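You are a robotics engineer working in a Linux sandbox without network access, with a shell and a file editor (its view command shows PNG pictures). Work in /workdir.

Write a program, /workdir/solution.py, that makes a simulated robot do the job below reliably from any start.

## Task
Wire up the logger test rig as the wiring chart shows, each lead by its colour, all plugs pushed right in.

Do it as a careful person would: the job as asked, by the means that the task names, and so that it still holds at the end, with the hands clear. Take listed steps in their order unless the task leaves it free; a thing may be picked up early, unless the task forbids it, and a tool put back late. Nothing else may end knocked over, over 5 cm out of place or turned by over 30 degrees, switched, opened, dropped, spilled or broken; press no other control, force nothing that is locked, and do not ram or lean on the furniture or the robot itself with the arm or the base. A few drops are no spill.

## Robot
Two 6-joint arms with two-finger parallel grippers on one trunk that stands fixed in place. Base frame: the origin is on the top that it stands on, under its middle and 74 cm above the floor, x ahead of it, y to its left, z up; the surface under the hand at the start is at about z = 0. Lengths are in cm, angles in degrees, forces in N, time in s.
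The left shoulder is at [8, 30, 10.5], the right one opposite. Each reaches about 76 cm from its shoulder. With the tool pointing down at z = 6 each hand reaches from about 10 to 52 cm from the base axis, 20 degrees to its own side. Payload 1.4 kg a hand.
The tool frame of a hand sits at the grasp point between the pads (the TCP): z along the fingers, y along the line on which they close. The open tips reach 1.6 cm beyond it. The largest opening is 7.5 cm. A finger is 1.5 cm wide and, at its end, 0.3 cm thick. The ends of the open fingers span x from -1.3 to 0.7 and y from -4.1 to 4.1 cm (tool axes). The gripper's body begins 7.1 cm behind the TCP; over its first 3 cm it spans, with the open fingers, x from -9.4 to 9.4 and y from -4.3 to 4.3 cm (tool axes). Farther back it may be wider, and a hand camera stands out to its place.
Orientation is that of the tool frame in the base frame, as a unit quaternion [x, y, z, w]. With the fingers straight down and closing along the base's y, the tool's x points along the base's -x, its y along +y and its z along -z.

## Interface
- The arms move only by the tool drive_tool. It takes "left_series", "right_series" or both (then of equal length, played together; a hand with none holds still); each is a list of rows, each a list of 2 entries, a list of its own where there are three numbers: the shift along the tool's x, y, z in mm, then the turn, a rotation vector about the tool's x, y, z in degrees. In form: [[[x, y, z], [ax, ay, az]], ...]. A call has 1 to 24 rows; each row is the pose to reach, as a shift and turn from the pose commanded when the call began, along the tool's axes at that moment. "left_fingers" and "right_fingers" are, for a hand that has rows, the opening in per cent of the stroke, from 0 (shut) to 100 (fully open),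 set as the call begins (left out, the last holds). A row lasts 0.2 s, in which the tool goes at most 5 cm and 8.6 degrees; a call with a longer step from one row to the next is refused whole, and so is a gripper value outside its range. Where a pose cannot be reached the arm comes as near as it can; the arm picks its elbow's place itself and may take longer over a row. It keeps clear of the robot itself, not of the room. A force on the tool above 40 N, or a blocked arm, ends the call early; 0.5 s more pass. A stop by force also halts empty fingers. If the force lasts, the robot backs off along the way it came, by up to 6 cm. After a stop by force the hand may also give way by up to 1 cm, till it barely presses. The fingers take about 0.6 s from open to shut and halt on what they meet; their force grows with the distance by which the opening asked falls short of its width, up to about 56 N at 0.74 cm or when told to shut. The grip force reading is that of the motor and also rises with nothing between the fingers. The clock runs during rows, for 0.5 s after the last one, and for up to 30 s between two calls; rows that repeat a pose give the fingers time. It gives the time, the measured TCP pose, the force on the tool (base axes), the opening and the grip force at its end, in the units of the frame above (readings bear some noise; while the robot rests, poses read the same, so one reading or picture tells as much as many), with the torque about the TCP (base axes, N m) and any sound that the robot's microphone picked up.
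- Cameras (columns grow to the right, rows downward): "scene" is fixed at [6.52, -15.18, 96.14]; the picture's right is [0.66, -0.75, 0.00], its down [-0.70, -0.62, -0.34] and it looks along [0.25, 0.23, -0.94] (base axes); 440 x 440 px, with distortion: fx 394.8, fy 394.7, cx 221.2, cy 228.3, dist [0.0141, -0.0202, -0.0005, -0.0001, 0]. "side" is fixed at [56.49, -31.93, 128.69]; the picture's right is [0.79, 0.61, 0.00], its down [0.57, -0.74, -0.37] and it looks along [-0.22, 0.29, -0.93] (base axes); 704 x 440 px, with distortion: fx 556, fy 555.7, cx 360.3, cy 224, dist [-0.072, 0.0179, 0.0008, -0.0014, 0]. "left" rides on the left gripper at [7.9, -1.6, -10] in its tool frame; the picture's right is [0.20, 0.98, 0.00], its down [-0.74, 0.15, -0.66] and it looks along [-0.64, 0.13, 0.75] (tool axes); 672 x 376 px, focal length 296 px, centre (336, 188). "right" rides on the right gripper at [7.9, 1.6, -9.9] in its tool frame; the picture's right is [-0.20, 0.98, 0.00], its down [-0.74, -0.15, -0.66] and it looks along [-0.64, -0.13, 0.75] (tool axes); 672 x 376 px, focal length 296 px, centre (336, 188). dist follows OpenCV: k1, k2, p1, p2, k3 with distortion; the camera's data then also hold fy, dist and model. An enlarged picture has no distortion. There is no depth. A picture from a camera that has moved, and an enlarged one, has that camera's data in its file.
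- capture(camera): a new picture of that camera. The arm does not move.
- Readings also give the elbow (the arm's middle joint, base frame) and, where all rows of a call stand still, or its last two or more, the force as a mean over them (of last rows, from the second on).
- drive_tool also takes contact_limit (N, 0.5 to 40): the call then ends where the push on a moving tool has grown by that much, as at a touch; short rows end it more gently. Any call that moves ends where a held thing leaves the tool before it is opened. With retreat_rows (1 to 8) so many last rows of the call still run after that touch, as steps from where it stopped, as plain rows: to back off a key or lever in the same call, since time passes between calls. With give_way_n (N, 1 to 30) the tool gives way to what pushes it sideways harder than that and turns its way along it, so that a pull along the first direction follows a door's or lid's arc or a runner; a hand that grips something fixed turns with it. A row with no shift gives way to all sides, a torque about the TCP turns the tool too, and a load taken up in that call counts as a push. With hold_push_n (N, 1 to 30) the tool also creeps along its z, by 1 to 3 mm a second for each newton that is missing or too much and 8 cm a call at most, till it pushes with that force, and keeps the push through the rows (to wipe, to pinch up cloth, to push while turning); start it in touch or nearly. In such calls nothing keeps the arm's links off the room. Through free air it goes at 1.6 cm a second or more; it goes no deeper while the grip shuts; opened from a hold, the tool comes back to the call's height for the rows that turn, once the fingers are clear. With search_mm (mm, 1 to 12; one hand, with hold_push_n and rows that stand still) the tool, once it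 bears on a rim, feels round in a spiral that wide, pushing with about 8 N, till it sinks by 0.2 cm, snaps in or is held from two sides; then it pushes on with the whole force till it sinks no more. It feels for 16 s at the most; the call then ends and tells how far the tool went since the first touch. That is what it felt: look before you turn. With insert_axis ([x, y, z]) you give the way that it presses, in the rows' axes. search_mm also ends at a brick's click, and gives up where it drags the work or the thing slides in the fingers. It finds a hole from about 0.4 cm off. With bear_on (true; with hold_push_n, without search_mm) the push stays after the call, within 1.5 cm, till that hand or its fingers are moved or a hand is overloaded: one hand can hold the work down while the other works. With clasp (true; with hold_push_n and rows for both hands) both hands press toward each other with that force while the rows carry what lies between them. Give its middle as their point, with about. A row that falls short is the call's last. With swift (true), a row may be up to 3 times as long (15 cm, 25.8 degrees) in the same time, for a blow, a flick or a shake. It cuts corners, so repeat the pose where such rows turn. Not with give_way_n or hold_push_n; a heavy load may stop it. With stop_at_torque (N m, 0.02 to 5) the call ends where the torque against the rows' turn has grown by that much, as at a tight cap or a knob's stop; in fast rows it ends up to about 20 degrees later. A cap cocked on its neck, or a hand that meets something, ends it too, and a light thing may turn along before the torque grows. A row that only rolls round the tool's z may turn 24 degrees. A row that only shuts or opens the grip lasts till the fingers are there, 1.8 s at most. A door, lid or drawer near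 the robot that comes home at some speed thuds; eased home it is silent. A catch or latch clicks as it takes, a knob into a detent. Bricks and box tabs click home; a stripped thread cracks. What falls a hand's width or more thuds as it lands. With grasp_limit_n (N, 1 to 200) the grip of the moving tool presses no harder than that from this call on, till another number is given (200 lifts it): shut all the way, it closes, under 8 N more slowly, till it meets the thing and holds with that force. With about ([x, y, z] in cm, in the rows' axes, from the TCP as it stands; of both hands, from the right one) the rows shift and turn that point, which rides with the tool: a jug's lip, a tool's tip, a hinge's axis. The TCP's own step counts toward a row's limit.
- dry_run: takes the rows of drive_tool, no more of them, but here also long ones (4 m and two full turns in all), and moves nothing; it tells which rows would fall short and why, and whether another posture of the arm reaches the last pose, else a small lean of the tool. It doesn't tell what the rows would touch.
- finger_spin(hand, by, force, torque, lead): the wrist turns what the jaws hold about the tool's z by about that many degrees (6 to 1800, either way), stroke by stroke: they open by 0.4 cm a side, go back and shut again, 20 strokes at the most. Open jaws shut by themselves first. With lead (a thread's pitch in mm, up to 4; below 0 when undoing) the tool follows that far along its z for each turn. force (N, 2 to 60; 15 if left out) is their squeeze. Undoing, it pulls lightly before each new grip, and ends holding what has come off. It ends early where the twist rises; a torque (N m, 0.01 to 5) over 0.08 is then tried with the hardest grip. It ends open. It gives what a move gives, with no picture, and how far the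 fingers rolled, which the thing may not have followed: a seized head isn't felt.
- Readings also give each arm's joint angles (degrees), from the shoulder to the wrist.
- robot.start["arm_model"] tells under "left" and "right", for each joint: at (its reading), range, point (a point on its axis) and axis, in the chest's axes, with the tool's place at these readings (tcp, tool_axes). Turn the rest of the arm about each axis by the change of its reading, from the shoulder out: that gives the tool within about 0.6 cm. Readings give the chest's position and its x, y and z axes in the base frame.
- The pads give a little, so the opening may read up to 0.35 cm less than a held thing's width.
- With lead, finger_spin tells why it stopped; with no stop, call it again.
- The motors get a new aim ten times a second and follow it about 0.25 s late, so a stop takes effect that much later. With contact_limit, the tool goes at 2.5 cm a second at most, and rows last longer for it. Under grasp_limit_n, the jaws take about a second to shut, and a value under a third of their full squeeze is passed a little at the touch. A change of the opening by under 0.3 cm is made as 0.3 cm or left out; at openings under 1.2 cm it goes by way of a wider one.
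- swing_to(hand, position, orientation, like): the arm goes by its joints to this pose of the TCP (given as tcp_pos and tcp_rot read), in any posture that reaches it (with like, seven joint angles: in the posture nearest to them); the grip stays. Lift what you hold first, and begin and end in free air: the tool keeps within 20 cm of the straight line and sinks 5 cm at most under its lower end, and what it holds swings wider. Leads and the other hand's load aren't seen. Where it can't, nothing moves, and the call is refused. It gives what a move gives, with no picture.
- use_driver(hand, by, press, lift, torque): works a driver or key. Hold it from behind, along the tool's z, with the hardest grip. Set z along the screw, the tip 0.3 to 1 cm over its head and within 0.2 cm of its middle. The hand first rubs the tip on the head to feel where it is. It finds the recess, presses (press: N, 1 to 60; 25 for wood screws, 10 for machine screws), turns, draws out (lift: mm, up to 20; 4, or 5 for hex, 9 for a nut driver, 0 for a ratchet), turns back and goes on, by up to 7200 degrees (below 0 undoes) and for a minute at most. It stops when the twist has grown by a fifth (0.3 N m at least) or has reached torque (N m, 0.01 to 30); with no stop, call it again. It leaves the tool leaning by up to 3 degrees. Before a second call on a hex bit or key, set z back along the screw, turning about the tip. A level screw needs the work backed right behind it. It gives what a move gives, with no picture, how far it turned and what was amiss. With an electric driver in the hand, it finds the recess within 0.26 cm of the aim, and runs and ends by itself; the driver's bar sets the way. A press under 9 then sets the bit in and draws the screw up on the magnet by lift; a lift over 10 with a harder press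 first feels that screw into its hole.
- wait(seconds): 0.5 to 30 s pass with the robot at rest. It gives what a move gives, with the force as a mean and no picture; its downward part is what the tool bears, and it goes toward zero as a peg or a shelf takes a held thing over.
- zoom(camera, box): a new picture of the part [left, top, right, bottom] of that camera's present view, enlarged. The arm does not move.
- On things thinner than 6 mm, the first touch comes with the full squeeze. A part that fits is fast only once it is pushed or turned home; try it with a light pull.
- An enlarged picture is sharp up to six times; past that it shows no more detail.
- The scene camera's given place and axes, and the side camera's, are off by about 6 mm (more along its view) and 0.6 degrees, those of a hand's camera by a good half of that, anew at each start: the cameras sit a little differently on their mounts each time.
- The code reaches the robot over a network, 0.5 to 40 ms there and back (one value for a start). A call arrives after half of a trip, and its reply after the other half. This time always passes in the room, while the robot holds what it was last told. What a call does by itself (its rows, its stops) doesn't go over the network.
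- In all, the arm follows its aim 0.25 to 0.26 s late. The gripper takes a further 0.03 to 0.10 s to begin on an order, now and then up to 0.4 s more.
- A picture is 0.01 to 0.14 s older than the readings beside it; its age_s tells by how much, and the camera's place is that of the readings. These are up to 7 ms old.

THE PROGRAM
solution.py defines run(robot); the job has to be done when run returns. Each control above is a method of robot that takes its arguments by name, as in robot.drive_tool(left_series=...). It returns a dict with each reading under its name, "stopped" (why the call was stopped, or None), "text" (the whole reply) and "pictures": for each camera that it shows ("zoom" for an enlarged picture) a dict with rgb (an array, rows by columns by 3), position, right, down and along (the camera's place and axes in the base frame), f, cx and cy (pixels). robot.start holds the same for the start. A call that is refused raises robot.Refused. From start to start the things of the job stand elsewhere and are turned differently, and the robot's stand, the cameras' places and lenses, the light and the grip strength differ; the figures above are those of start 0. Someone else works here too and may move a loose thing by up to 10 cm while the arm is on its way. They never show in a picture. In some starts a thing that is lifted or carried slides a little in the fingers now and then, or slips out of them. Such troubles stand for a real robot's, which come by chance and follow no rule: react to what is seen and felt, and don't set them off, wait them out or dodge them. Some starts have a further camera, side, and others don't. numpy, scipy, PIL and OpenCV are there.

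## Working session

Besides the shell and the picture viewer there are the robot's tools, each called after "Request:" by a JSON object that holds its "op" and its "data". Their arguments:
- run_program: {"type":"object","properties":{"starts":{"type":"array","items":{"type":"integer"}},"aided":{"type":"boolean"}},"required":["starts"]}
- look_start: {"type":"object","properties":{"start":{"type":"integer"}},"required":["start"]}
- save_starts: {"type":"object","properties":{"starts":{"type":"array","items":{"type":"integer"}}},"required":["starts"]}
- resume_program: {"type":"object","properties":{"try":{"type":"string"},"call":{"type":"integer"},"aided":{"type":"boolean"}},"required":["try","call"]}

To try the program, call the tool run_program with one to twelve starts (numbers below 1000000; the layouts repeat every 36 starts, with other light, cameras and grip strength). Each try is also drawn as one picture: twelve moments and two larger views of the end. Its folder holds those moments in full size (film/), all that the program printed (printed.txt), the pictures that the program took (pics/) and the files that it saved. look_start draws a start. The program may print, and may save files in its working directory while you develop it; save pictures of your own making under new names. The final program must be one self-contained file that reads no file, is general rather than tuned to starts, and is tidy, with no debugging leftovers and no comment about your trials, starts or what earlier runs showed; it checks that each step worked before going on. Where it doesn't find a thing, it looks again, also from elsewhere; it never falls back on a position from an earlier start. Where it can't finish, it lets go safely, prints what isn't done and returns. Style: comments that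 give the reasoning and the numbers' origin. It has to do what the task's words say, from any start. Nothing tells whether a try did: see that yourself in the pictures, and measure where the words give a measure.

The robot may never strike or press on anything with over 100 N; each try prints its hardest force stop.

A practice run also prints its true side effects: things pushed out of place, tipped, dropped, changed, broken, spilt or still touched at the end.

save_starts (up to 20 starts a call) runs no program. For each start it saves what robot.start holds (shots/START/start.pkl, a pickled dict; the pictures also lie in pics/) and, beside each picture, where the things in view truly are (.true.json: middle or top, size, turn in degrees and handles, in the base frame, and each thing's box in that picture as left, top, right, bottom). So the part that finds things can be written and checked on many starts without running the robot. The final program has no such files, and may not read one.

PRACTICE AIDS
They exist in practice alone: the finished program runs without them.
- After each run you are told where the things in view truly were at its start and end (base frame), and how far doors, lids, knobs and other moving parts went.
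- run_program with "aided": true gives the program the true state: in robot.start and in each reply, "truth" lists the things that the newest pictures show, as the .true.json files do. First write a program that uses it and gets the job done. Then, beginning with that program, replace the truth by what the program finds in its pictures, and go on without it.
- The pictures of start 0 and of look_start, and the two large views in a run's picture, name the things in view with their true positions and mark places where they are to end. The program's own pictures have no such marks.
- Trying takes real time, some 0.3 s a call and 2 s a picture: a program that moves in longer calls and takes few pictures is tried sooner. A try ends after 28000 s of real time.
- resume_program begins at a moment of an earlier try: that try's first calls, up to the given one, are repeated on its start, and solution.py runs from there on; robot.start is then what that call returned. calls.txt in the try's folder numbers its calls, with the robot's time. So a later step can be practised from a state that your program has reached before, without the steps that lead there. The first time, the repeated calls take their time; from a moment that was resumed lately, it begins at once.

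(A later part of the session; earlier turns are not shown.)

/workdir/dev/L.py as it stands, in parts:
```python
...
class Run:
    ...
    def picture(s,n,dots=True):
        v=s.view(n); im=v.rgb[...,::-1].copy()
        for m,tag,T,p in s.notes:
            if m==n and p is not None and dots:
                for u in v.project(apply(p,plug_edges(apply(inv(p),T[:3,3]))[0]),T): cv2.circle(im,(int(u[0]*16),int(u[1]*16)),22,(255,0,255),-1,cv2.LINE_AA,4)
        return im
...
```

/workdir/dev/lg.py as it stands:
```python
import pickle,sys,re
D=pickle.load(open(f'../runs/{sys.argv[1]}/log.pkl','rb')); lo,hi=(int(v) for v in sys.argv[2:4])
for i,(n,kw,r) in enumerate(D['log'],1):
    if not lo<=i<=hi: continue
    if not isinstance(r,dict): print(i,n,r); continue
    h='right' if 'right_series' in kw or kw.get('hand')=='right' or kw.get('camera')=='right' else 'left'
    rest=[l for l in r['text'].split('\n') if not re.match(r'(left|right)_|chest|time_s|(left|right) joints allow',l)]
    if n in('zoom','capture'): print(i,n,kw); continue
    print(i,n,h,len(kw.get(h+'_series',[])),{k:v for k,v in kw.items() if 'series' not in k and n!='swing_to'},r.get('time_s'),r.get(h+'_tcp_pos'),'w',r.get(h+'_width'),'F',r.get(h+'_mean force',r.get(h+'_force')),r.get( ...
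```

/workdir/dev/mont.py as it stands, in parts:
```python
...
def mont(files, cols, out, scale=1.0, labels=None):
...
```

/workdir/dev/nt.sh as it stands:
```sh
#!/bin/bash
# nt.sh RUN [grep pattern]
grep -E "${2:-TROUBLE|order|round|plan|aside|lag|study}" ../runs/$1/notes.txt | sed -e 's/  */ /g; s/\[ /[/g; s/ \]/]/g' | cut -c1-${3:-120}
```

View /workdir/runs/017_start17/film.png

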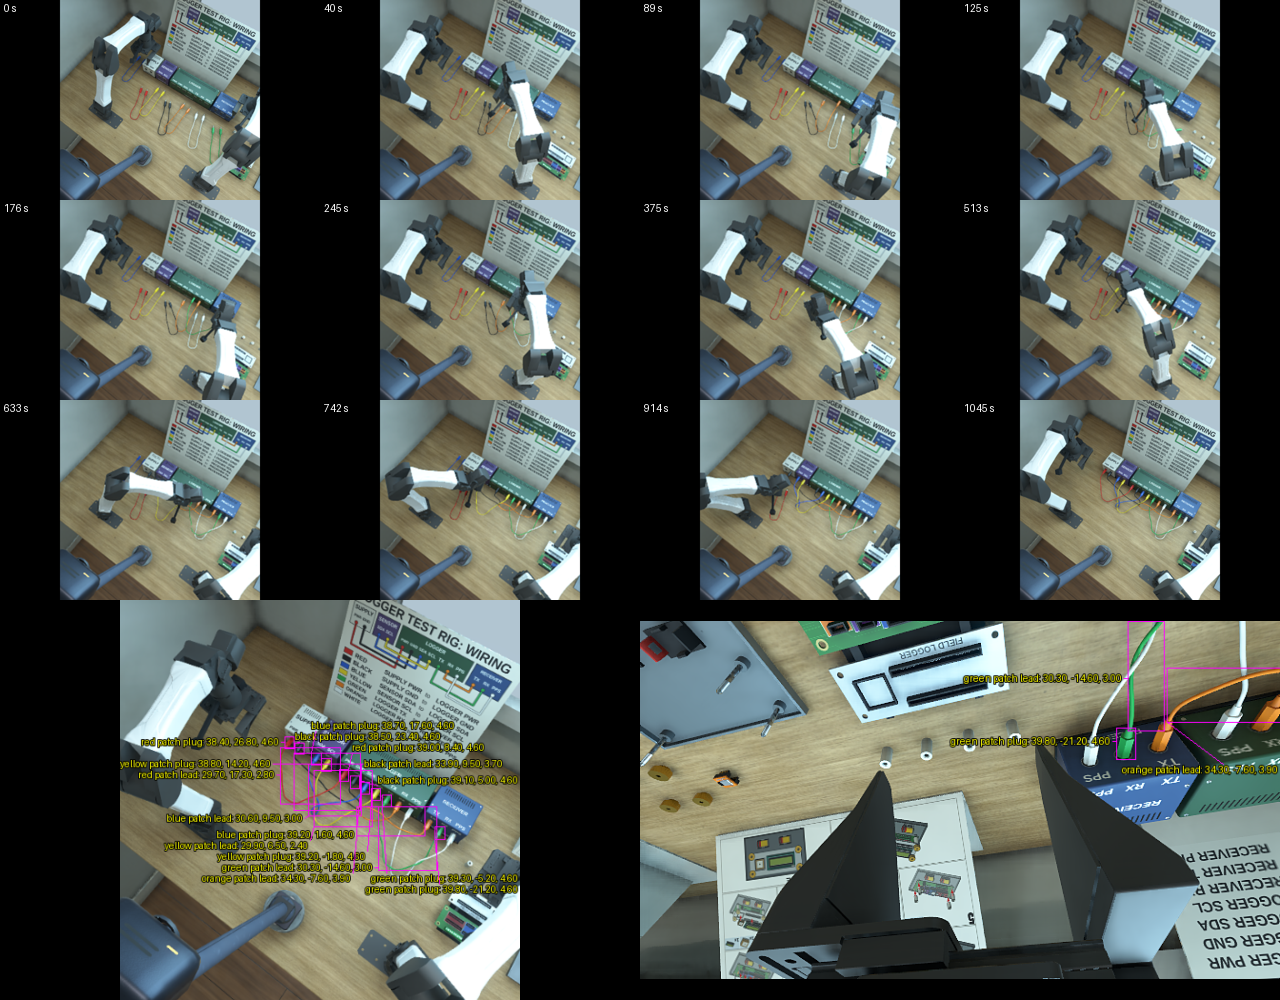

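Request:
{"op": "run_program", "data": {"starts": [26,1,2,3,4,6], "aided": true}}

```text
start 26: the program ran to its end; ended at 1466 s after 1394 calls; force stops 0; side effects: none; picture: runs/019_start26/film.png
truly, at the start (base frame, cm): red patch lead middle [25.3, 16.6, 0.3]; red patch plug middle [35.3, 19.7, 0.6], turned -85.0 degrees; red patch plug middle [35.8, 15.7, 0.6], turned -85.0 degrees; black patch lead middle [22.6, 2.0, 0.3]; black patch plug middle [33.1, 1.2, 0.6], turned -105.0 degrees; black patch plug middle [32.0, -2.7, 0.6], turned -105.0 degrees; blue patch lead middle [37.3, 25.4, 0.3]; blue patch plug middle [44.3, 33.2, 0.6], turned -53.0 degrees; blue patch plug middle [46.7, 30.0, 0.6], turned -53.0 degrees; yellow patch lead middle [22.3, 13.1, 0.4]; yellow patch plug middle [32.7, 10.6, 0.6], turned -109.0 degrees; yellow patch plug middle [31.0, 8.0, 0.6], turned -111.0 degrees; green patch lead middle [24.3, -31.3, 0.3]; green patch plug middle [33.0, -25.4, 0.6], turned -66.0 degrees; green patch plug middle [34.6, -29.0, 0.6], turned -66.0 degrees; orange patch lead middle [23.9, -10.1, 0.3]
truly, at the end (base frame, cm): red patch lead middle [31.1, 12.8, 2.7]; red patch plug middle [40.1, 21.7, 4.6], turned -91.0 degrees; red patch plug middle [39.6, 3.3, 4.6], turned -91.0 degrees; black patch lead middle [31.7, 7.8, 2.5]; black patch plug middle [40.0, 18.3, 4.6], turned -90.0 degrees; black patch plug middle [39.7, -0.1, 4.6], turned -91.0 degrees; blue patch lead middle [31.3, 5.4, 4.0]; blue patch plug middle [39.7, -3.5, 4.6], turned -91.0 degrees; blue patch plug middle [40.0, 12.5, 4.6], turned -91.0 degrees; yellow patch lead middle [30.7, 2.9, 2.8]; yellow patch plug middle [39.8, 9.1,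 4.6], turned -91.0 degrees; yellow patch plug middle [39.6, -6.9, 4.6], turned -91.0 degrees; green patch lead middle [30.3, -18.3, 2.4]; green patch plug middle [39.6, -10.3, 4.6], turned -91.0 degrees; green patch plug middle [39.3, -26.3, 4.6], turned -91.0 degrees; orange patch lead middle [29.8, -19.0, 2.2]
All 14 plugs are right in.

start 1: the program ran to its end; ended at 901 s after 872 calls; force stops 0; side effects: none; picture: runs/019_start1/film.png
truly, at the start (base frame, cm): red patch lead middle [19.5, 20.0, 0.3]; red patch plug middle [29.9, 19.1, 0.6], turned -106.0 degrees; red patch plug middle [28.8, 15.3, 0.6], turned -106.0 degrees; black patch lead middle [22.6, 1.3, 0.4]; black patch plug middle [33.1, 2.1, 0.6], turned -92.0 degrees; black patch plug middle [32.7, -1.8, 0.6], turned -98.0 degrees; blue patch lead middle [23.7, 30.2, 0.3]; blue patch plug middle [34.2, 29.3, 0.6], turned -106.0 degrees; blue patch plug middle [33.1, 25.5, 0.6], turned -106.0 degrees; yellow patch lead middle [19.3, 6.0, 0.4]; yellow patch plug middle [28.8, 10.5, 0.6], turned -74.0 degrees; yellow patch plug middle [29.7, 6.6, 0.6], turned -79.0 degrees; green patch lead middle [22.3, -33.7, 0.3]; green patch plug middle [30.1, -27.0, 0.6], turned -54.0 degrees; green patch plug middle [32.4, -30.2, 0.6], turned -54.0 degrees; orange patch lead middle [19.9, -9.8, 0.3]
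truly, at the end (base frame, cm): red patch lead middle [31.1, 17.2, 2.6]; red patch plug middle [40.1, 26.4, 4.6], turned -90.0 degrees; red patch plug middle [40.0, 8.0, 4.6], turned -90.0 degrees; black patch lead middle [31.7, 12.1, 4.7]; black patch plug middle [40.0, 4.6, 4.6], turned -90.0 degrees; black patch plug middle [40.1, 23.0, 4.6], turned -90.0 degrees; blue patch lead middle [32.3, 9.3, 2.7]; blue patch plug middle [40.0, 1.2, 4.6], turned -90.0 degrees; blue patch plug middle [40.1, 17.2, 4.6], turned -90.0 degrees; yellow patch lead middle [31.8, 7.4, 3.6]; yellow patch plug middle [40.0, 13.8, 4.6], turned -90.0 degrees; yellow patch plug middle [40.0, -2.2, 4.6], turned -91.0 degrees; green patch lead middle [32.2, -13.7, 3.4]; green patch plug middle [40.0, -21.6, 4.6], turned -90.0 degrees; green patch plug middle [40.0, -5.6, 4.6], turned -90.0 degrees; orange patch lead middle [30.2, -13.8, 2.4]
All 14 plugs are right in.

start 2: the program ran to its end; ended at 840 s after 841 calls; force stops 0; side effects: none; picture: runs/019_start2/film.png
truly, at the start (base frame, cm): red patch lead middle [21.3, 16.9, 0.3]; red patch plug middle [31.8, 17.4, 0.6], turned -97.0 degrees; red patch plug middle [31.4, 14.6, 0.6], turned -94.0 degrees; black patch lead middle [19.2, 0.7, 0.3]; black patch plug middle [29.5, 2.8, 0.6], turned -90.0 degrees; black patch plug middle [29.6, -1.2, 0.6], turned -90.0 degrees; blue patch lead middle [20.0, 20.8, 0.3]; blue patch plug middle [28.9, 26.4, 0.6], turned -67.0 degrees; blue patch plug middle [30.4, 22.7, 0.6], turned -68.0 degrees; yellow patch lead middle [22.1, 8.5, 0.3]; yellow patch plug middle [32.2, 10.4, 0.6], turned -91.0 degrees; yellow patch plug middle [32.6, 6.5, 0.6], turned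 -93.0 degrees; green patch lead middle [21.7, -29.6, 1.1]; green patch plug middle [31.5, -25.6, 0.6], turned -70.0 degrees; green patch plug middle [31.8, -29.0, 0.6], turned -82.0 degrees; orange patch lead middle [20.3, -10.8, 0.3]
truly, at the end (base frame, cm): red patch lead middle [30.3, 10.6, 3.2]; red patch plug middle [37.4, 21.6, 4.6], turned -86.0 degrees; red patch plug middle [38.6, 3.2, 4.6], turned -86.0 degrees; black patch lead middle [30.7, 5.7, 3.0]; black patch plug middle [37.6, 18.2, 4.6], turned -86.0 degrees; black patch plug middle [38.8, -0.1, 4.6], turned -86.0 degrees; blue patch lead middle [29.6, 5.1, 3.9]; blue patch plug middle [39.0, -3.5, 4.6], turned -87.0 degrees; blue patch plug middle [38.0, 12.4, 4.6], turned -87.0 degrees; yellow patch lead middle [29.7, 1.1, 2.5]; yellow patch plug middle [38.2, 9.0, 4.6], turned -86.0 degrees; yellow patch plug middle [39.3, -6.9, 4.6], turned -87.0 degrees; green patch lead middle [30.8, -20.0, 2.9]; green patch plug middle [39.5, -10.3, 4.6], turned -85.0 degrees; green patch plug middle [40.4, -26.3, 4.6], turned -86.0 degrees; orange patch lead middle [30.0, -19.1, 3.0]
All 14 plugs are right in.

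start 3: the program ran to its end; ended at 1027 s after 964 calls; force stops 0; side effects: none; picture: runs/019_start3/film.png
truly, at the start (base frame, cm): red patch lead middle [15.6, 13.5, 0.3]; red patch plug middle [25.3, 17.4, 0.6], turned -79.0 degrees; red patch plug middle [26.1, 13.4, 0.6], turned -79.0 degrees; black patch lead middle [26.1, -2.7, 0.3]; black patch plug middle [35.9, 1.1, 0.6], turned -80.0 degrees; black patch plug middle [36.6, -2.8, 0.6], turned -80.0 degrees; blue patch lead middle [23.2, 29.4, 0.3]; blue patch plug middle [33.3, 26.4, 0.6], turned -118.0 degrees; blue patch plug middle [31.4, 22.9, 0.6], turned -118.0 degrees; yellow patch lead middle [24.4, 10.6, 0.3]; yellow patch plug middle [35.1, 12.1, 0.6], turned -112.0 degrees; yellow patch plug middle [33.6, 8.4, 0.6], turned -112.0 degrees; green patch lead middle [17.8, -26.6, 0.3]; green patch plug middle [27.5, -22.5, 0.6], turned -78.0 degrees; green patch plug middle [28.3, -26.4, 0.6], turned -78.0 degrees; orange patch lead middle [23.4, -10.6, 0.3]
truly, at the end (base frame, cm): red patch lead middle [31.6, 15.5, 2.5]; red patch plug middle [40.5, 24.7, 4.6], turned -89.0 degrees; red patch plug middle [40.6, 6.4, 4.6], turned -90.0 degrees; black patch lead middle [33.3, 11.8, 2.9]; black patch plug middle [40.6, 3.0, 4.6], turned -90.0 degrees; black patch plug middle [40.5, 21.4, 4.6], turned -89.0 degrees; blue patch lead middle [32.6, 7.5, 3.0]; blue patch plug middle [40.6, -0.4, 4.6], turned -90.0 degrees; blue patch plug middle [40.5, 15.6, 4.6], turned -89.0 degrees; yellow patch lead middle [31.3, 4.7, 2.3]; yellow patch plug middle [40.6, 12.2, 4.6], turned -90.0 degrees; yellow patch plug middle [40.5, -3.8, 4.6], turned -90.0 degrees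; green patch lead middle [32.3, -15.5, 3.0]; green patch plug middle [40.8, -23.2, 4.6], turned -90.0 degrees; green patch plug middle [40.7, -7.2, 4.6], turned -89.0 degrees; orange patch lead middle [30.9, -14.1, 2.7]
All 14 plugs are right in.

start 4: the program ran to its end; ended at 778 s after 800 calls; force stops 0; side effects: none; picture: runs/019_start4/film.png
truly, at the start (base frame, cm): red patch lead middle [14.6, 13.5, 0.3]; red patch plug middle [24.7, 16.5, 0.6], turned -85.0 degrees; red patch plug middle [25.0, 12.5, 0.6], turned -85.0 degrees; black patch lead middle [26.6, 0.8, 0.3]; black patch plug middle [37.0, 2.3, 0.6], turned -93.0 degrees; black patch plug middle [36.8, -1.7, 0.6], turned -93.0 degrees; blue patch lead middle [19.6, 28.0, 0.3]; blue patch plug middle [30.1, 28.1, 0.6], turned -100.0 degrees; blue patch plug middle [29.4, 24.2, 0.6], turned -100.0 degrees; yellow patch lead middle [26.6, 10.9, 0.3]; yellow patch plug middle [36.6, 14.7, 0.6], turned -99.0 degrees; yellow patch plug middle [36.0, 10.7, 0.6], turned -99.0 degrees; green patch lead middle [18.5, -26.4, 0.3]; green patch plug middle [28.5, -23.2, 0.6], turned -83.0 degrees; green patch plug middle [29.0, -27.2, 0.6], turned -83.0 degrees; orange patch lead middle [23.8, -6.1, 0.3]
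truly, at the end (base frame, cm): red patch lead middle [31.6, 20.9, 2.4]; red patch plug middle [40.5, 30.1, 4.6], turned -90.0 degrees; red patch plug middle [40.5, 11.7, 4.6], turned -90.0 degrees; black patch lead middle [33.6, 15.3, 3.8]; black patch plug middle [40.5, 8.3, 4.6], turned -90.0 degrees; black patch plug middle [40.5, 26.6, 4.6], turned -89.0 degrees; blue patch lead middle [31.2, 13.8, 3.2]; blue patch plug middle [40.5, 20.9, 4.6], turned -90.0 degrees; blue patch plug middle [40.6, 4.9, 4.6], turned -90.0 degrees; yellow patch lead middle [33.0, 10.6, 3.1]; yellow patch plug middle [40.5, 17.5, 4.6], turned -90.0 degrees; yellow patch plug middle [40.6, 1.5, 4.6], turned -91.0 degrees; green patch lead middle [32.6, -9.9, 3.4]; green patch plug middle [40.6, -17.9, 4.6], turned -90.0 degrees; green patch plug middle [40.6, -1.9, 4.6], turned -89.0 degrees; orange patch lead middle [30.7, -10.0, 2.4]
All 14 plugs are right in.

start 6: the program ran to its end; ended at 1021 s after 1014 calls; force stops 0; side effects: none; picture: runs/019_start6/film.png
truly, at the start (base frame, cm): red patch lead middle [26.2, 15.9, 0.3]; red patch plug middle [37.6, 18.4, 0.6], turned -83.0 degrees; red patch plug middle [35.1, 14.4, 0.6], turned -77.0 degrees; black patch lead middle [27.9, -2.7, 0.3]; black patch plug middle [37.3, 1.9, 0.6], turned -75.0 degrees; black patch plug middle [38.4, -2.0, 0.6], turned -75.0 degrees; blue patch lead middle [26.7, 29.4, 0.3]; blue patch plug middle [37.0, 31.4, 0.6], turned -90.0 degrees; blue patch plug middle [37.0, 27.4, 0.6], turned -90.0 degrees; yellow patch lead middle [27.6, 11.2, 0.4]; yellow patch plug middle [37.1, 10.5, 0.6], turned -111.0 degrees; yellow patch plug middle [38.0, 6.9, 0.6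], turned -105.0 degrees; green patch lead middle [42.1, -30.7, 0.3]; green patch plug middle [52.5, -29.1, 0.6], turned -92.0 degrees; green patch plug middle [52.4, -33.1, 0.6], turned -92.0 degrees; orange patch lead middle [28.1, -9.6, 0.3]
truly, at the end (base frame, cm): red patch lead middle [34.4, 17.1, 2.8]; red patch plug middle [43.1, 27.2, 4.6], turned -88.0 degrees; red patch plug middle [43.6, 8.9, 4.6], turned -89.0 degrees; black patch lead middle [34.9, 13.7, 2.1]; black patch plug middle [43.2, 23.8, 4.6], turned -88.0 degrees; black patch plug middle [43.6, 5.4, 4.6], turned -89.0 degrees; blue patch lead middle [36.2, 10.2, 2.7]; blue patch plug middle [43.7, 2.1, 4.6], turned -89.0 degrees; blue patch plug middle [43.2, 18.0, 4.6], turned -89.0 degrees; yellow patch lead middle [34.4, 6.5, 2.4]; yellow patch plug middle [43.4, 14.6, 4.6], turned -88.0 degrees; yellow patch plug middle [43.8, -1.3, 4.6], turned -89.0 degrees; green patch lead middle [35.4, -13.4, 3.6]; green patch plug middle [44.3, -20.7, 4.6], turned -89.0 degrees; green patch plug middle [43.9, -4.8, 4.6], turned -88.0 degrees; orange patch lead middle [34.3, -12.0, 2.6]
All 14 plugs are right in.
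```

```bash
cd /workdir/dev; cat > sm.sh <<'EOF'
#!/bin/bash
# sm.sh RUN: short summary of each start
for d in ../runs/$1_start*; do echo "== $(basename $d) $(tail -1 $d/printed.txt | cut -c1-150)"; 
awk '/ plan /{ if ($(NF-1)>1.0) print; next } / TROUBLE | round | aside | memory /{print; next} / lag /{ if ($3>1.5) print; next } / tap /{ t++; if (t>1) extra++; next } / closed /{t=0} END {print "extra taps", extra+0}' $d/notes.txt | sed -e 's/  */ /g; s/\[ /[/g; s/ \]/]/g' | cut -c1-110 | head -${2:-25}; done
EOF
chmod +x sm.sh; ./sm.sh 019
```

```text
== 019_start1 All 14 plugs are right in.
400 plan LOGGER SCL left plugging [42. 2.1 0. 8. 2.6] cost 1.11 1.98
718 plan SUPPLY GND left cable [20. 6. -22. 14. 3.35] cost 2.83 1.99
730 TROUBLE black the fingers did not close on the plug alone
748 plan SUPPLY GND right body [0. 2.2 180. -14. 2.6] cost 3.56 1.74
760 aside [-10.54 -1.49 0.6] -19.22 1.25
871 round 14
872 memory 355 cpu 72.82
extra taps 0
== 019_start2 All 14 plugs are right in.
208 plan LOGGER PPS right plugging [35. 1.8 0. 8. 2.6] cost 1.07 1.38
592 plan SENSOR SCL left plugging [35. 1.8 0. 16. 2.6] cost 1.63 1.88
640 plan LOGGER PWR left plugging [42. 2.1 0. -8. 2.05] cost 1.62 2.21
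701 plan SENSOR SDA left plugging [35. 1.8 0. -16. 2.05] cost 1.41 1.90
840 round 14
841 memory 329 cpu 60.27
extra taps 1
== 019_start26 All 14 plugs are right in.
256 plan LOGGER TX right cable [35. 4.8 0. 14. 2.05] cost 2.76 2.11
268 TROUBLE green the fingers did not close on the plug alone
288 plan LOGGER TX right cable [35. 4.8 0. -14. 2.05] cost 3.75 2.14
302 TROUBLE green the fingers did not close on the plug alone
369 plan LOGGER TX right cable [35. 6. 0. -14. 2.05] cost 4.32 2.35
377 TROUBLE green the fingers did not close on the plug alone
394 plan LOGGER TX right cable [20. 4.8 0. -14. 2.05] cost 5.42 2.05
409 TROUBLE green the fingers did not close on the plug alone
437 TROUBLE green the fingers did not close on the plug alone
454 plan LOGGER TX right cable [35. 4.8 0. -14. 2.05] cost 8.17 2.09
469 TROUBLE green the fingers did not close on the plug alone
486 plan LOGGER TX right plugging [42. 1.8 0. -16. 2.05] cost 1.90 2.21
609 TROUBLE yellow stopped in row 3 (left hand): the held thing left the tool; the commanded pose is now the m
743 plan SUPPLY PWR left plugging [35. 2.1 0. 16. 2.05] cost 1.94 2.68
843 plan SUPPLY GND left cable [35. 4.8 0. 14. 2.05] cost 2.63 2.24
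854 TROUBLE black the fingers did not close on the plug alone
871 plan SUPPLY GND left cable [35. 6. 0. 14. 2.6] cost 3.10 1.96
879 TROUBLE black the fingers did not close on the plug alone
896 plan SUPPLY GND left cable [35. 6. 0. 14. 2.6] cost 4.60 2.12
903 TROUBLE black the fingers did not close on the plug alone
920 plan SUPPLY GND right body [0. 2.2 180. -14. 2.05] cost 4.69 2.38
937 TROUBLE black the fingers did not close on the plug alone
956 plan SUPPLY GND right body [0. 2.2 180. -14. 2.05] cost 6.35 2.46
973 TROUBLE black the fingers did not close on the plug alone
992 plan SUPPLY GND left cable [35. 4.8 0. 14. 2.05] cost 7.54 2.44
== 019_start3 All 14 plugs are right in.
46 plan RECEIVER RX right plugging [35. 1.8 0. 16. 2.6] cost 1.40 2.45
144 plan RECEIVER PPS right plugging [35. 1.8 0. -16. 2.05] cost 1.08 1.86
498 plan SUPPLY GND left cable [20. 4.8 0. -14. 2.05] cost 3.14 2.30
514 TROUBLE black the fingers did not close on the plug alone
532 plan SUPPLY GND left cable [35. 4.8 0. 0. 2.05] cost 2.26 1.08
540 TROUBLE black the fingers did not close on the plug alone
558 plan SUPPLY GND right body [0. 2.2 180. 0. 2.05] cost 3.94 1.51
563 TROUBLE black the plug has moved
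581 plan SUPPLY GND left cable [35. 6. 0. -14. 2.6] cost 4.75 1.55
589 TROUBLE black the fingers did not close on the plug alone
607 plan SUPPLY GND left plugging [42. 2.1 -15. 8. 2.57] cost 2.07 1.22
623 TROUBLE black the fingers did not close on the plug alone
863 TROUBLE red the fingers did not close on the plug alone
963 round 14
964 memory 348 cpu 84.65
extra taps 0
== 019_start4 All 14 plugs are right in.
799 round 14
800 memory 323 cpu 54.77
extra taps 0
== 019_start6 All 14 plugs are right in.
604 plan LOGGER PWR left plugging [35. 1.8 0. 16. 2.05] cost 1.75 2.58
660 plan LOGGER SDA left plugging [35. 1.8 0. -8. 2.6] cost 1.58 1.63
728 plan SUPPLY PWR left plugging [35. 1.8 0. 8. 2.05] cost 2.25 2.71
788 plan LOGGER GND left plugging [35. 2.1 0. 0. 2.05] cost 2.39 2.62
1013 round 14
1014 memory 381 cpu 68.98
extra taps 0
```

```bash
cd /workdir/dev && ./nt.sh 019_start26 'study|plan|closed|TROUBLE|perch|aside' 135 | awk '($1>=250 && $1<=500) || ($1>=840 && $1<=1200)' | sed -e 's/the fingers did not close on the plug alone/x/'; python3 L.py 019_start26 3 0.65 249,252,260,291,486,836,839,847,875,925,960,996
```

```text
256 study green [-2.66 -17. 0.57] -5.44 0.03 0.70 1.00
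256 plan LOGGER TX right cable [35. 4.8 0. 14. 2.05] cost 2.76 2.11
260 perch 0.98 1.00 [-0.08 0.06 0.01 1.27 0.9 0.33]
268 closed 0.00 [-0.08 0.08 -0.18] [0.29 0.17 0.81 3.84 -0.19 0.02]
268 TROUBLE green x
288 study green [-2.61 -15.36 0.58] -8.58 0.01 0.64 1.00
288 plan LOGGER TX right cable [35. 4.8 0. -14. 2.05] cost 3.75 2.14
292 perch 0.88 1.00 [-0.11 0.05 0.04 0.13 0.11 0.25]
302 closed 0.02 [-0.51 -0.26 -0.24] [-0.17 -0.25 0.71 1.87 0.2 0.19]
302 TROUBLE green x
319 study orange [-6.61 -0.54 0.63] 55.74 0.03 0.76 1.00
319 plan LOGGER RX right plugging [35. 1.8 0. 0. 2.6] cost 0.00 0.00
323 perch 0.98 1.00 [0.09 -0.12 -0.05 -1.04 0.11 -0.5]
327 closed 1.22 [0.08 0.11 0.02] 0
369 study green [-2.98 -15.61 0.54] -7.43 0.03 0.69 1.00
369 plan LOGGER TX right cable [35. 6. 0. -14. 2.05] cost 4.32 2.35
373 perch 0.79 0.75 [-0.1 0.05 0.08 0.44 0.6 -0.13]
377 closed 0.00 [0.1 0.11 -0.21] [0.01 -0.17 0.36 0.06 -0.09 0.1]
377 TROUBLE green x
394 study green [-2.87 -15.14 0.56] -2.95 0.02 0.64 1.00
394 plan LOGGER TX right cable [20. 4.8 0. -14. 2.05] cost 5.42 2.05
398 perch 0.85 1.00 [-0.07 0.02 0.02 -0.39 0.46 -0.19]
409 closed 0.00 [-0.47 -0.55 -0.01] [-0.18 0.49 0.99 2.56 0.33 0.26]
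409 TROUBLE green x
426 study green [-3.37 -13.47 0.52] 3.77 0.02 0.66 1.00
426 plan LOGGER TX right plugging [35. 2.1 15. -8. 2.57] cost 1.00 0.60
430 perch 0.93 1.00 [-0.03 -0.07 0.13 -0.84 0.03 -0.43]
437 closed 0.00 [-0.27 -0.13 0.] [0.15 0.14 0.3 1.76 0.08 0.22]
437 TROUBLE green x
454 study green [-2.58 -14.95 0.55] 14.53 0.02 0.72 1.00
454 plan LOGGER TX right cable [35. 4.8 0. -14. 2.05] cost 8.17 2.09
458 perch 0.97 1.00 [-0.07 -0.13 0.06 -0.19 0.49 -0.42]
469 closed 0.00 [-0.11 -0.3 -0.15] [-0.03 0.38 1.04 3.39 1.5 0.27]
469 TROUBLE green x
486 study green [-3.38 -14.05 0.61] 8.65 0.03 0.73 1.00
486 plan LOGGER TX right plugging [42. 1.8 0. -16. 2.05] cost 1.90 2.21
490 perch 0.98 1.00 [-0.06 0.02 -0.02 0.95 1.18 -0.04]
496 closed 1.06 [0.16 -0.01 0.15] [0.03 -0.73 0.19 0.56 0.14 0.28]
843 study black [-2.8 9.59 0.63] 3.26 0.01 0.83 1.00
843 plan SUPPLY GND left cable [35. 4.8 0. 14. 2.05] cost 2.63 2.24
847 perch 0.80 0.95 [-0.07 -0.01 -0.03 1.58 0.1 0.12]
854 closed 0.00 [0.03 -0.14 -0.34] [-0.16 1.77 1.39 0.87 -1.46 0.01]
854 TROUBLE black x
871 study black [-2.73 9.37 0.64] -0.39 0.01 0.85 1.00
871 plan SUPPLY GND left cable [35. 6. 0. 14. 2.6] cost 3.10 1.96
875 perch 0.91 0.92 [-0.09 -0.02 -0.01 0.5 0.06 0.16]
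879 closed 0.00 [0.1 -0.07 0.06] 0
879 TROUBLE black x
896 study black [-2.7 9.54 0.62] -2.45 0.02 0.85 1.00
896 plan SUPPLY GND left cable [35. 6. 0. 14. 2.6] cost 4.60 2.12
900 perch 0.80 0.95 [-0.05 0.01 -0.04 -0.21 0.08 0.03]
903 closed 0.00 [0.01 0.02 -0.02] 0
903 TROUBLE black x
920 study black [-2.68 10.17 0.62] -8.36 0.02 0.79 1.00
920 plan SUPPLY GND right body [0. 2.2 180. -14. 2.05] cost 4.69 2.38
926 perch 0.26 0.28 [0. -0.44 -0.09 19.87 -3.14 -8.66]
937 closed 0.00 [0.63 0.8 1.35] [-1.1 2. 2. 5. 2.7 -0.17]
937 TROUBLE black x
956 study black [-2.67 10.14 0.62] -7.86 0.03 0.75 1.00
956 plan SUPPLY GND right body [0. 2.2 180. -14. 2.05] cost 6.35 2.46
962 perch 0.24 0.24 [-0.09 -0.39 -0.04 20.05 -1.7 -8.9]
973 closed 0.00 [0.64 0.77 1.39] [-1.76 2. 2. 5. 2.35 -3.27]
973 TROUBLE black x
992 study black [-2.71 10.16 0.65] -7.35 0.02 0.76 1.00
992 plan SUPPLY GND left cable [35. 4.8 0. 14. 2.05] cost 7.54 2.44
996 perch 0.89 0.95 [-0.03 0.07 -0.02 0.55 -0.15 0.05]
1007 closed 0.00 [-0.18 0.37 -0.11] [-0.35 0.44 1.2 1.63 0.73 -0.04]
1007 TROUBLE black x
1024 study black [-2.7 10.82 0.64] -4.46 0.01 0.73 1.00
1024 plan SUPPLY GND left cable [35. 6. 0. 14. 2.6] cost 5.23 2.08
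1028 perch 0.71 0.94 [-0.04 -0.01 -0.05 0.65 -0.55 0.7]
1032 closed 0.00 [0.03 -0.01 0.03] 0
1032 TROUBLE black x
1049 study black [-2.69 11.04 0.62] -7.22 0.02 0.79 1.00
1049 plan SUPPLY GND left cable [35. 6. 0. 14. 2.05] cost 6.96 2.19
1053 perch 0.79 0.90 [-0.12 -0.02 -0.01 -0.72 0.26 -0.19]
1057 closed 0.00 [-0.01 -0.09 -0.02] 0
1057 TROUBLE black x
1074 study blue [5.28 36.87 0.67] 37.78 0.02 0.92 1.00
1074 plan SENSOR SDA left plugging [35. 1.8 0. -16. 2.6] cost 0.72 0.79
1078 perch 0.99 0.80 [-0.07 -0.11 -0.08 -0.04 0.7 -0.35]
1081 closed 1.06 [0.26 0.04 0.13] 0
1129 study blue [-2.64 36.31 0.58] 38.26 0.03 0.90 1.00
1129 plan LOGGER SDA left plugging [35. 1.8 0. -8. 2.6] cost 2.10 2.28
1133 perch 0.99 1.00 [-0.09 -0.06 0. 0.26 1.28 -0.32]
1136 closed 1.22 [0.09 -0.03 -0.08] 0
```

View /workdir/dev/v/a.png

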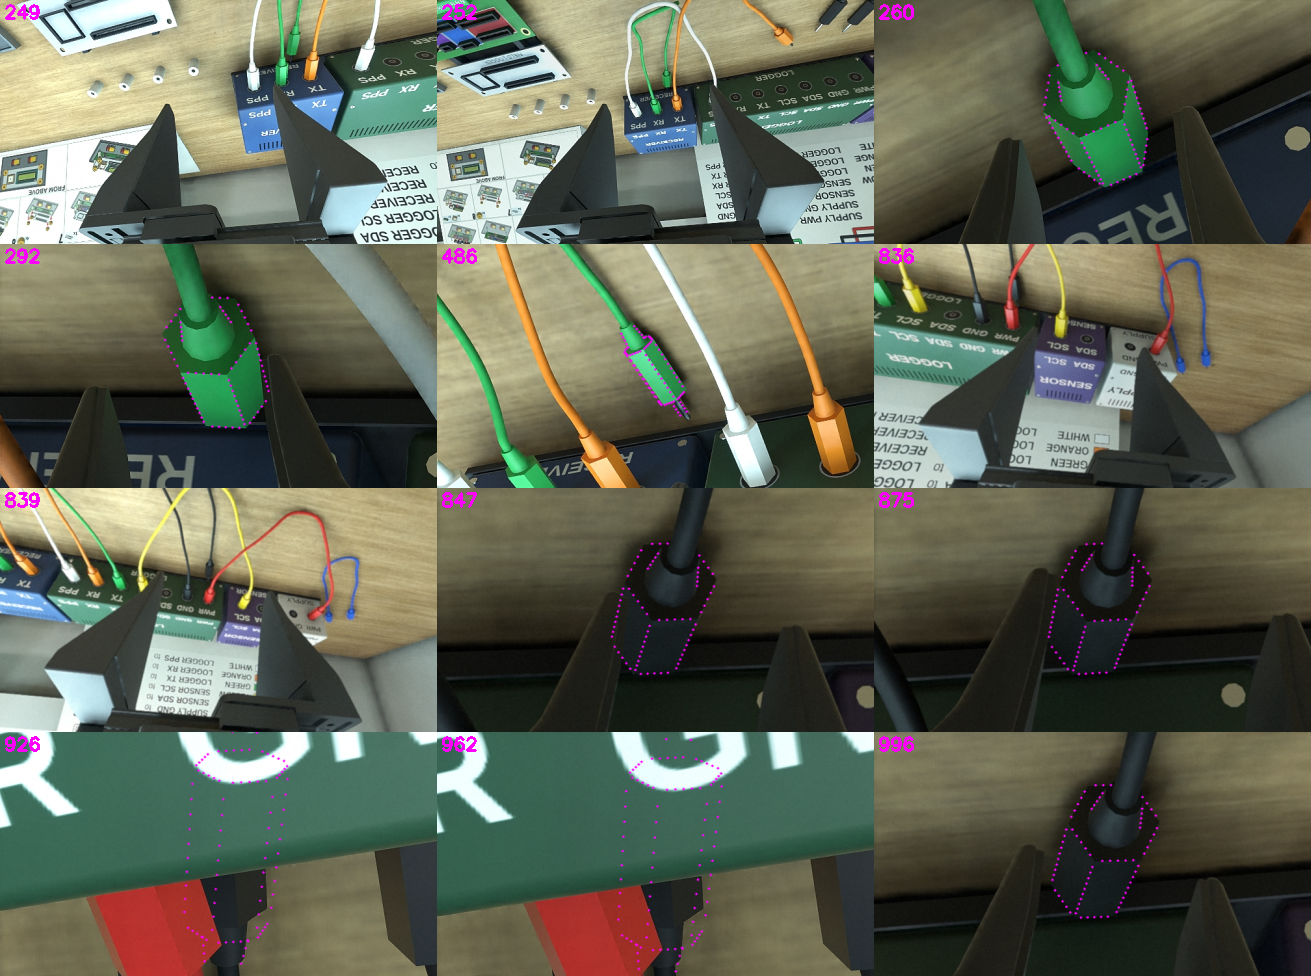

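```bash
cd /workdir/dev && python3 - <<'EOF'
import pickle
D=pickle.load(open('../runs/019_start26/log.pkl','rb'))
for n in (268,302,377,409,437,854,879,903,1032,609):
    name,kw,r=D['log'][n-1]; h='left' if 'left_series' in kw else 'right'
    print(n,{k:v for k,v in kw.items() if 'series' not in k},r[h+'_width'],r[h+'_gripper_force'],[l for l in r['text'].split('\n') if not l.startswith(('left_','right_','chest','time'))])
D=pickle.load(open('../runs/018_start0/log.pkl','rb'))
name,kw,r=D['log'][178]; print(kw['right_fingers'],r['text'][-600:])
EOF
./nt.sh 019_start26 '.' 135 | awk '($1>=1160 && $1<=1260) || ($1>=585 && $1<=640)' | grep -v -E ' (push|in|room|way) '; python3 lg.py 019_start26 600 615 | cut -c1-250
```

```text
268 {'right_fingers': 1.3333333333333335} 0.0 43.3 ["right joints allow a turn about the tool's z of: [100.0, -150.0]", 'stops so far: 1']
302 {'right_fingers': 1.3333333333333335} 0.02 55.5 ["right joints allow a turn about the tool's z of: [80.0, -170.0]", 'stops so far: 1']
377 {'right_fingers': 1.3333333333333335} 0.0 43.4 ["right joints allow a turn about the tool's z of: [80.0, -170.0]", 'stops so far: 1']
409 {'right_fingers': 1.3333333333333335} 0.0 42.8 ["right joints allow a turn about the tool's z of: [90.0, -160.0]", 'stops so far: 1']
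437 {'right_fingers': 0.0} 0.0 43.2 ["right joints allow a turn about the tool's z of: [120.0, -130.0]", 'stops so far: 1']
854 {'left_fingers': 1.3333333333333335} 0.0 45.6 ["left joints allow a turn about the tool's z of: [170.0, -70.0]", 'stops so far: 1']
879 {'left_fingers': 1.3333333333333335} 0.0 44.4 ["left joints allow a turn about the tool's z of: [170.0, -70.0]", 'stops so far: 1']
903 {'left_fingers': 1.3333333333333335} 0.0 43.1 ["left joints allow a turn about the tool's z of: [170.0, -70.0]", 'stops so far: 1']
1032 {'left_fingers': 1.3333333333333335} 0.0 43.0 ["left joints allow a turn about the tool's z of: [160.0, -80.0]", 'stops so far: 1']
609 {} 0.0 43.5 ["left joints allow a turn about the tool's z of: [150.0, -90.0]", 'stops so far: 1', 'stopped in row 3 (left hand): the held thing left the tool; the commanded pose is now the measured one']
2.666666666666667 pper_force: 0.0
left_joint angles: [-15.3, -10.8, 0.0, 102.3, 81.2, 88.1, -14.7]
left_elbow: [3.2, 29.22, 36.42]
right_tcp_pos: [33.41, -19.1, 1.93]
right_tcp_rot: [0.112, 0.978, -0.006, 0.173]
right_force: [0.5, 1.8, 1.9]
right_mean force: [0.7, 0.69, 0.85]
right_ft_torque: [-0.01, 0.02, -0.01]
right_width: 0.32
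right_gripper_force: 5.6
right_joint angles: [22.7, 2.0, 0.0, 127.0, 33.6, 100.2, 34.1]
right_elbow: [8.71, -28.9, 36.89]
right joints allow a turn about the tool's z of: [80.0, -160.0]
chest position: [-0.01, 0.0, 10.51]
chest axes: [[1.0, 0.0, 0.0], [0.0, 1.0, 0.0], [0.0, 0.0, 1.0]]
586 find yellow [(1.59, [-7.3, 17.0]), (1.54, [-8.9, 14.4])]
598 study yellow [-10.18 14.8 0.61] -20.37 0.03 0.89 1.00
598 plan LOGGER SCL left plugging [35. 1.8 0. 16. 2.05] cost 0.74 1.43
602 perch 0.97 1.00 [-0.01 0.05 0.04 -0. 0.9 0.14]
605 closed 1.12 [-0.1 -0.11 0.11] 0
614 find yellow [(1.57, [-7.4, 17.0]), (1.43, [-11.3, 12.0])]
626 study yellow [-12.39 12.58 0.62] -28.45 0.02 0.91 1.00
626 plan LOGGER SCL right plugging [35. 1.8 0. 0. 2.6] cost 0.09 0.09
631 perch 0.89 1.00 [-0.11 0.17 -0.07 0.22 0.42 0.43]
635 closed 1.22 [0.13 -0.1 -0.1] 0
1160 grip 0.88 [-0.04 -0. 0.01 0.38 -0.09 0.19]
1165 tap LOGGER SDA [0.34 0.06 0.08] [-0.17 0.03 0.03 -0.26 -0.14 0.15]
1176 inspect LOGGER SDA 1.33 0.92 1.00
1180 inspect SUPPLY PWR 1.29 0.90 1.00
1183 inspect SUPPLY GND 1.51 0.34 0.89
1186 inspect SUPPLY GND 1.47 0.28 0.82
1189 inspect SUPPLY GND 1.11 0.34 0.84
1192 inspect SENSOR SDA 1.28 0.83 1.00
1195 inspect SENSOR SCL 1.29 0.89 1.00
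1198 inspect LOGGER PWR 1.10 0.90 1.00
1201 inspect LOGGER GND 1.36 0.67 0.98
1204 inspect LOGGER GND 1.26 0.89 0.98
1208 inspect LOGGER SDA 1.33 0.91 1.00
1211 inspect LOGGER SCL 1.31 0.87 1.00
1214 inspect LOGGER TX 1.33 0.86 1.00
1217 inspect LOGGER RX 1.34 0.86 1.00
1220 inspect LOGGER PPS 1.33 0.89 0.98
1223 inspect RECEIVER TX 1.26 0.88 1.00
1226 inspect RECEIVER RX 1.29 0.88 1.00
1229 inspect RECEIVER PPS 1.27 0.91 0.99
1229 round 13
1233 find black [(1.04, [-4.9, 12.9])]
1236 find black [(1.23, [-1.4, 11.3]), (1.04, [-4.9, 12.9])]
1248 study black [-2.62 11.64 0.59] -12.91 0.01 0.79 1.00
1248 plan SUPPLY GND right body [0. 2.2 180. 0. 2.05] cost 7.85 1.83
1254 perch 0.22 0.09 [0.06 0.35 0.05 2.57 -0.28 3.87]
1254 TROUBLE black the plug has moved
600 drive_tool left 11 {} 638.1 [29.86, 7.86, 3.66] w 0.0 F [-0.6, -1.1, 0.1]   ['stops so far: 1']
601 drive_tool left 3 {'left_fingers': 27.333333333333332} 639.4 [29.82, 7.97, 3.42] w 1.99 F [0.21, -0.96, 0.53]   ['stops so far: 1']
602 zoom {'camera': 'left', 'box': [253, 87, 396, 167]}
603 drive_tool left 2 {} 640.5 [29.9, 8.13, 3.59] w 1.99 F [0.1, 0.2, -0.6]   ['stops so far: 1']
604 drive_tool left 4 {} 641.8 [29.73, 7.77, 2.27] w 1.99 F [-0.2, 0.5, 3.6]   ['stops so far: 1']
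605 drive_tool left 3 {'left_fingers': 0.0} 643.1 [29.71, 7.7, 2.26] w 1.12 F [-0.5, 0.59, 2.1]   ['stops so far: 1']
606 drive_tool left 2 {} 644.1 [29.87, 8.05, 2.47] w 1.06 F [0.2, -0.6, -0.8]   ['stops so far: 1']
607 drive_tool left 3 {} 645.3 [28.39, 7.45, 4.32] w 1.06 F [0.6, 0.9, -1.5]   ['stops so far: 1']
608 drive_tool left 3 {} 646.4 [27.16, 7.04, 6.13] w 1.06 F [1.0, 0.2, -1.0]   ['stops so far: 1']
609 drive_tool left 3 {} 647.6 [25.85, 6.71, 7.95] w 0.0 F [0.4, 0.3, -1.2]  stopped in row 3 (left hand): the held thing left the tool; the commanded pose is now the measured one ['stops so far: 1', 'stopped in row 3 (left hand): the held thing left
610 drive_tool left 3 {'left_fingers': 30.66666666666667} 648.9 [25.86, 6.73, 7.92] w 2.3 F [0.29, -0.07, 0.06]   ['stops so far: 1']
611 drive_tool left 6 {} 650.6 [22.66, 6.8, 11.9] w 2.3 F [0.5, 0.9, -1.0]   ['stops so far: 1']
612 drive_tool left 9 {'left_fingers': 100.0} 653.1 [27.57, 9.75, 15.24] w 7.5 F [-1.3, 1.0, -0.6]   ['stops so far: 1']
613 capture {'camera': 'left'}
614 zoom {'camera': 'left', 'box': [148, 0, 501, 197]}
615 drive_tool left 3 {'left_fingers': 100.0} 654.9 [24.3, 6.08, 15.39] w 7.5 F [-1.4, 2.5, -1.7]   ['stops so far: 1']
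```

```bash
cd /workdir/dev && ./nt.sh 019_start26 'study|plan|closed|TROUBLE|aside|LOGGER PWR' 135 | awk '($1>=1254)' | sed -e 's/the fingers did not close on the plug alone/x/'; ./nt.sh 019_start3 'study|plan|closed|TROUBLE|aside' 135 | awk '($1>=490 && $1<=680) || ($1>=840 && $1<=900)' | sed -e 's/the fingers did not close on the plug alone/x/'; ./nt.sh 019_start1 'study|plan|closed|TROUBLE|aside' 135 | awk '($1>=710 && $1<=800)' | sed -e 's/the fingers did not close on the plug alone/x/'; python3 - <<'EOF'
from L import *
ims=[];N=[]
for run,calls in (('019_start3',(491,494,563,603,611,845,848,856)),('019_start1',(711,714,722,752))):
    R=Run(run)
    for c in calls:
        n=min(R.calls,key=lambda k:abs(k-c)); ims.append(R.picture(n)); N.append(n)
mont(ims,3,'v/a.png',0.65,N)
EOF
```

```text
1254 TROUBLE black the plug has moved
1276 study black [-2.63 11.64 0.6] -12.44 0.02 0.77 1.00
1276 plan SUPPLY GND left cable [20. 4.8 22. -14. 3.35] cost 9.04 1.69
1289 closed 0.00 [0.24 -0.58 -0.17] [-0.31 2. 1.55 -0.25 0.19 -0.58]
1289 TROUBLE black x
1306 study black [-3.1 13.51 0.61] 4.72 0.02 0.84 1.00
1306 plan SUPPLY GND left plugging [42. 2.1 15. 0. 2.57] cost 1.55 1.16
1317 closed 1.18 [0.15 -0.03 0.15] [-0.15 0.68 0.4 1.23 -0.53 0.13]
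1362 inspect LOGGER PWR 1.10 0.92 1.00
498 study black [-2.69 0.39 0.6] -3.43 0.01 0.69 1.00
498 plan SUPPLY GND left cable [20. 4.8 0. -14. 2.05] cost 3.14 2.30
514 closed 0.00 [0.27 -0.76 -0.02] [0.93 2. 0.57 -4.95 -2.85 0.53]
514 TROUBLE black x
532 study black [-2.59 1.63 0.64] -18.95 0.01 0.83 1.00
532 plan SUPPLY GND left cable [35. 4.8 0. 0. 2.05] cost 2.26 1.08
540 closed 0.00 [-0.05 0.05 -0.11] 0
540 TROUBLE black x
558 study black [-2.75 0.97 0.63] -21.51 0.01 0.79 1.00
558 plan SUPPLY GND right body [0. 2.2 180. 0. 2.05] cost 3.94 1.51
563 TROUBLE black the plug has moved
581 study black [-2.76 0.99 0.62] -21.19 0.01 0.78 1.00
581 plan SUPPLY GND left cable [35. 6. 0. -14. 2.6] cost 4.75 1.55
589 closed 0.00 [-0.06 -0.02 -0.03] 0
589 TROUBLE black x
607 study black [-2.6 1.61 0.65] -22.76 0.01 0.83 1.00
607 plan SUPPLY GND left plugging [42. 2.1 -15. 8. 2.57] cost 2.07 1.22
623 closed 0.00 [0.06 -0.75 0.55] [2. 2. 0.79 1.32 -5. 0.81]
623 TROUBLE black x
641 study black [-2.57 3.18 0.66] -21.20 0.01 0.86 1.00
641 plan SUPPLY GND left plugging [35. 1.8 15. 0. 2.57] cost 0.43 0.67
649 closed 1.23 [-0.19 -0.22 0.09] 0
855 study red [-15.57 21.76 0.69] 76.37 0.02 0.93 1.00
855 plan SUPPLY PWR right plugging [35. 1.8 0. 0. 2.6] cost 0.00 0.00
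863 closed 0.00 [0.14 0.42 0.81] 0
863 TROUBLE red x
876 study red [-16.71 22.34 0.58] 88.34 0.03 0.80 1.00
876 plan SUPPLY PWR right plugging [42. 1.8 0. 16. 2.6] cost 0.99 1.98
884 closed 1.06 [-0.05 0.04 0.04] 0
718 study black [-2.76 -3.05 0.65] -24.19 0.01 0.76 0.99
718 plan SUPPLY GND left cable [20. 6. -22. 14. 3.35] cost 2.83 1.99
730 closed 0.00 [0.1 -0.02 0.13] [-0.05 0.44 -0.04 0.2 -0.01 -0.12]
730 TROUBLE black x
748 study black [-3.04 -2.99 0.68] -38.44 0.01 0.81 1.00
748 plan SUPPLY GND right body [0. 2.2 180. -14. 2.6] cost 3.56 1.74
760 closed 1.12 [-0.02 -0.09 0.07] [-0.09 0.83 -0.05 -0.17 0.05 -0.08]
760 aside [-10.54 -1.49 0.6] -19.22 1.25
786 study black [-9.69 -3.16 0.66] -29.82 0.01 0.88 1.00
786 plan SUPPLY GND left plugging [35. 1.8 0. 0. 2.6] cost 0.00 0.00
794 closed 1.08 [-0.03 -0.05 0.08] 0
```

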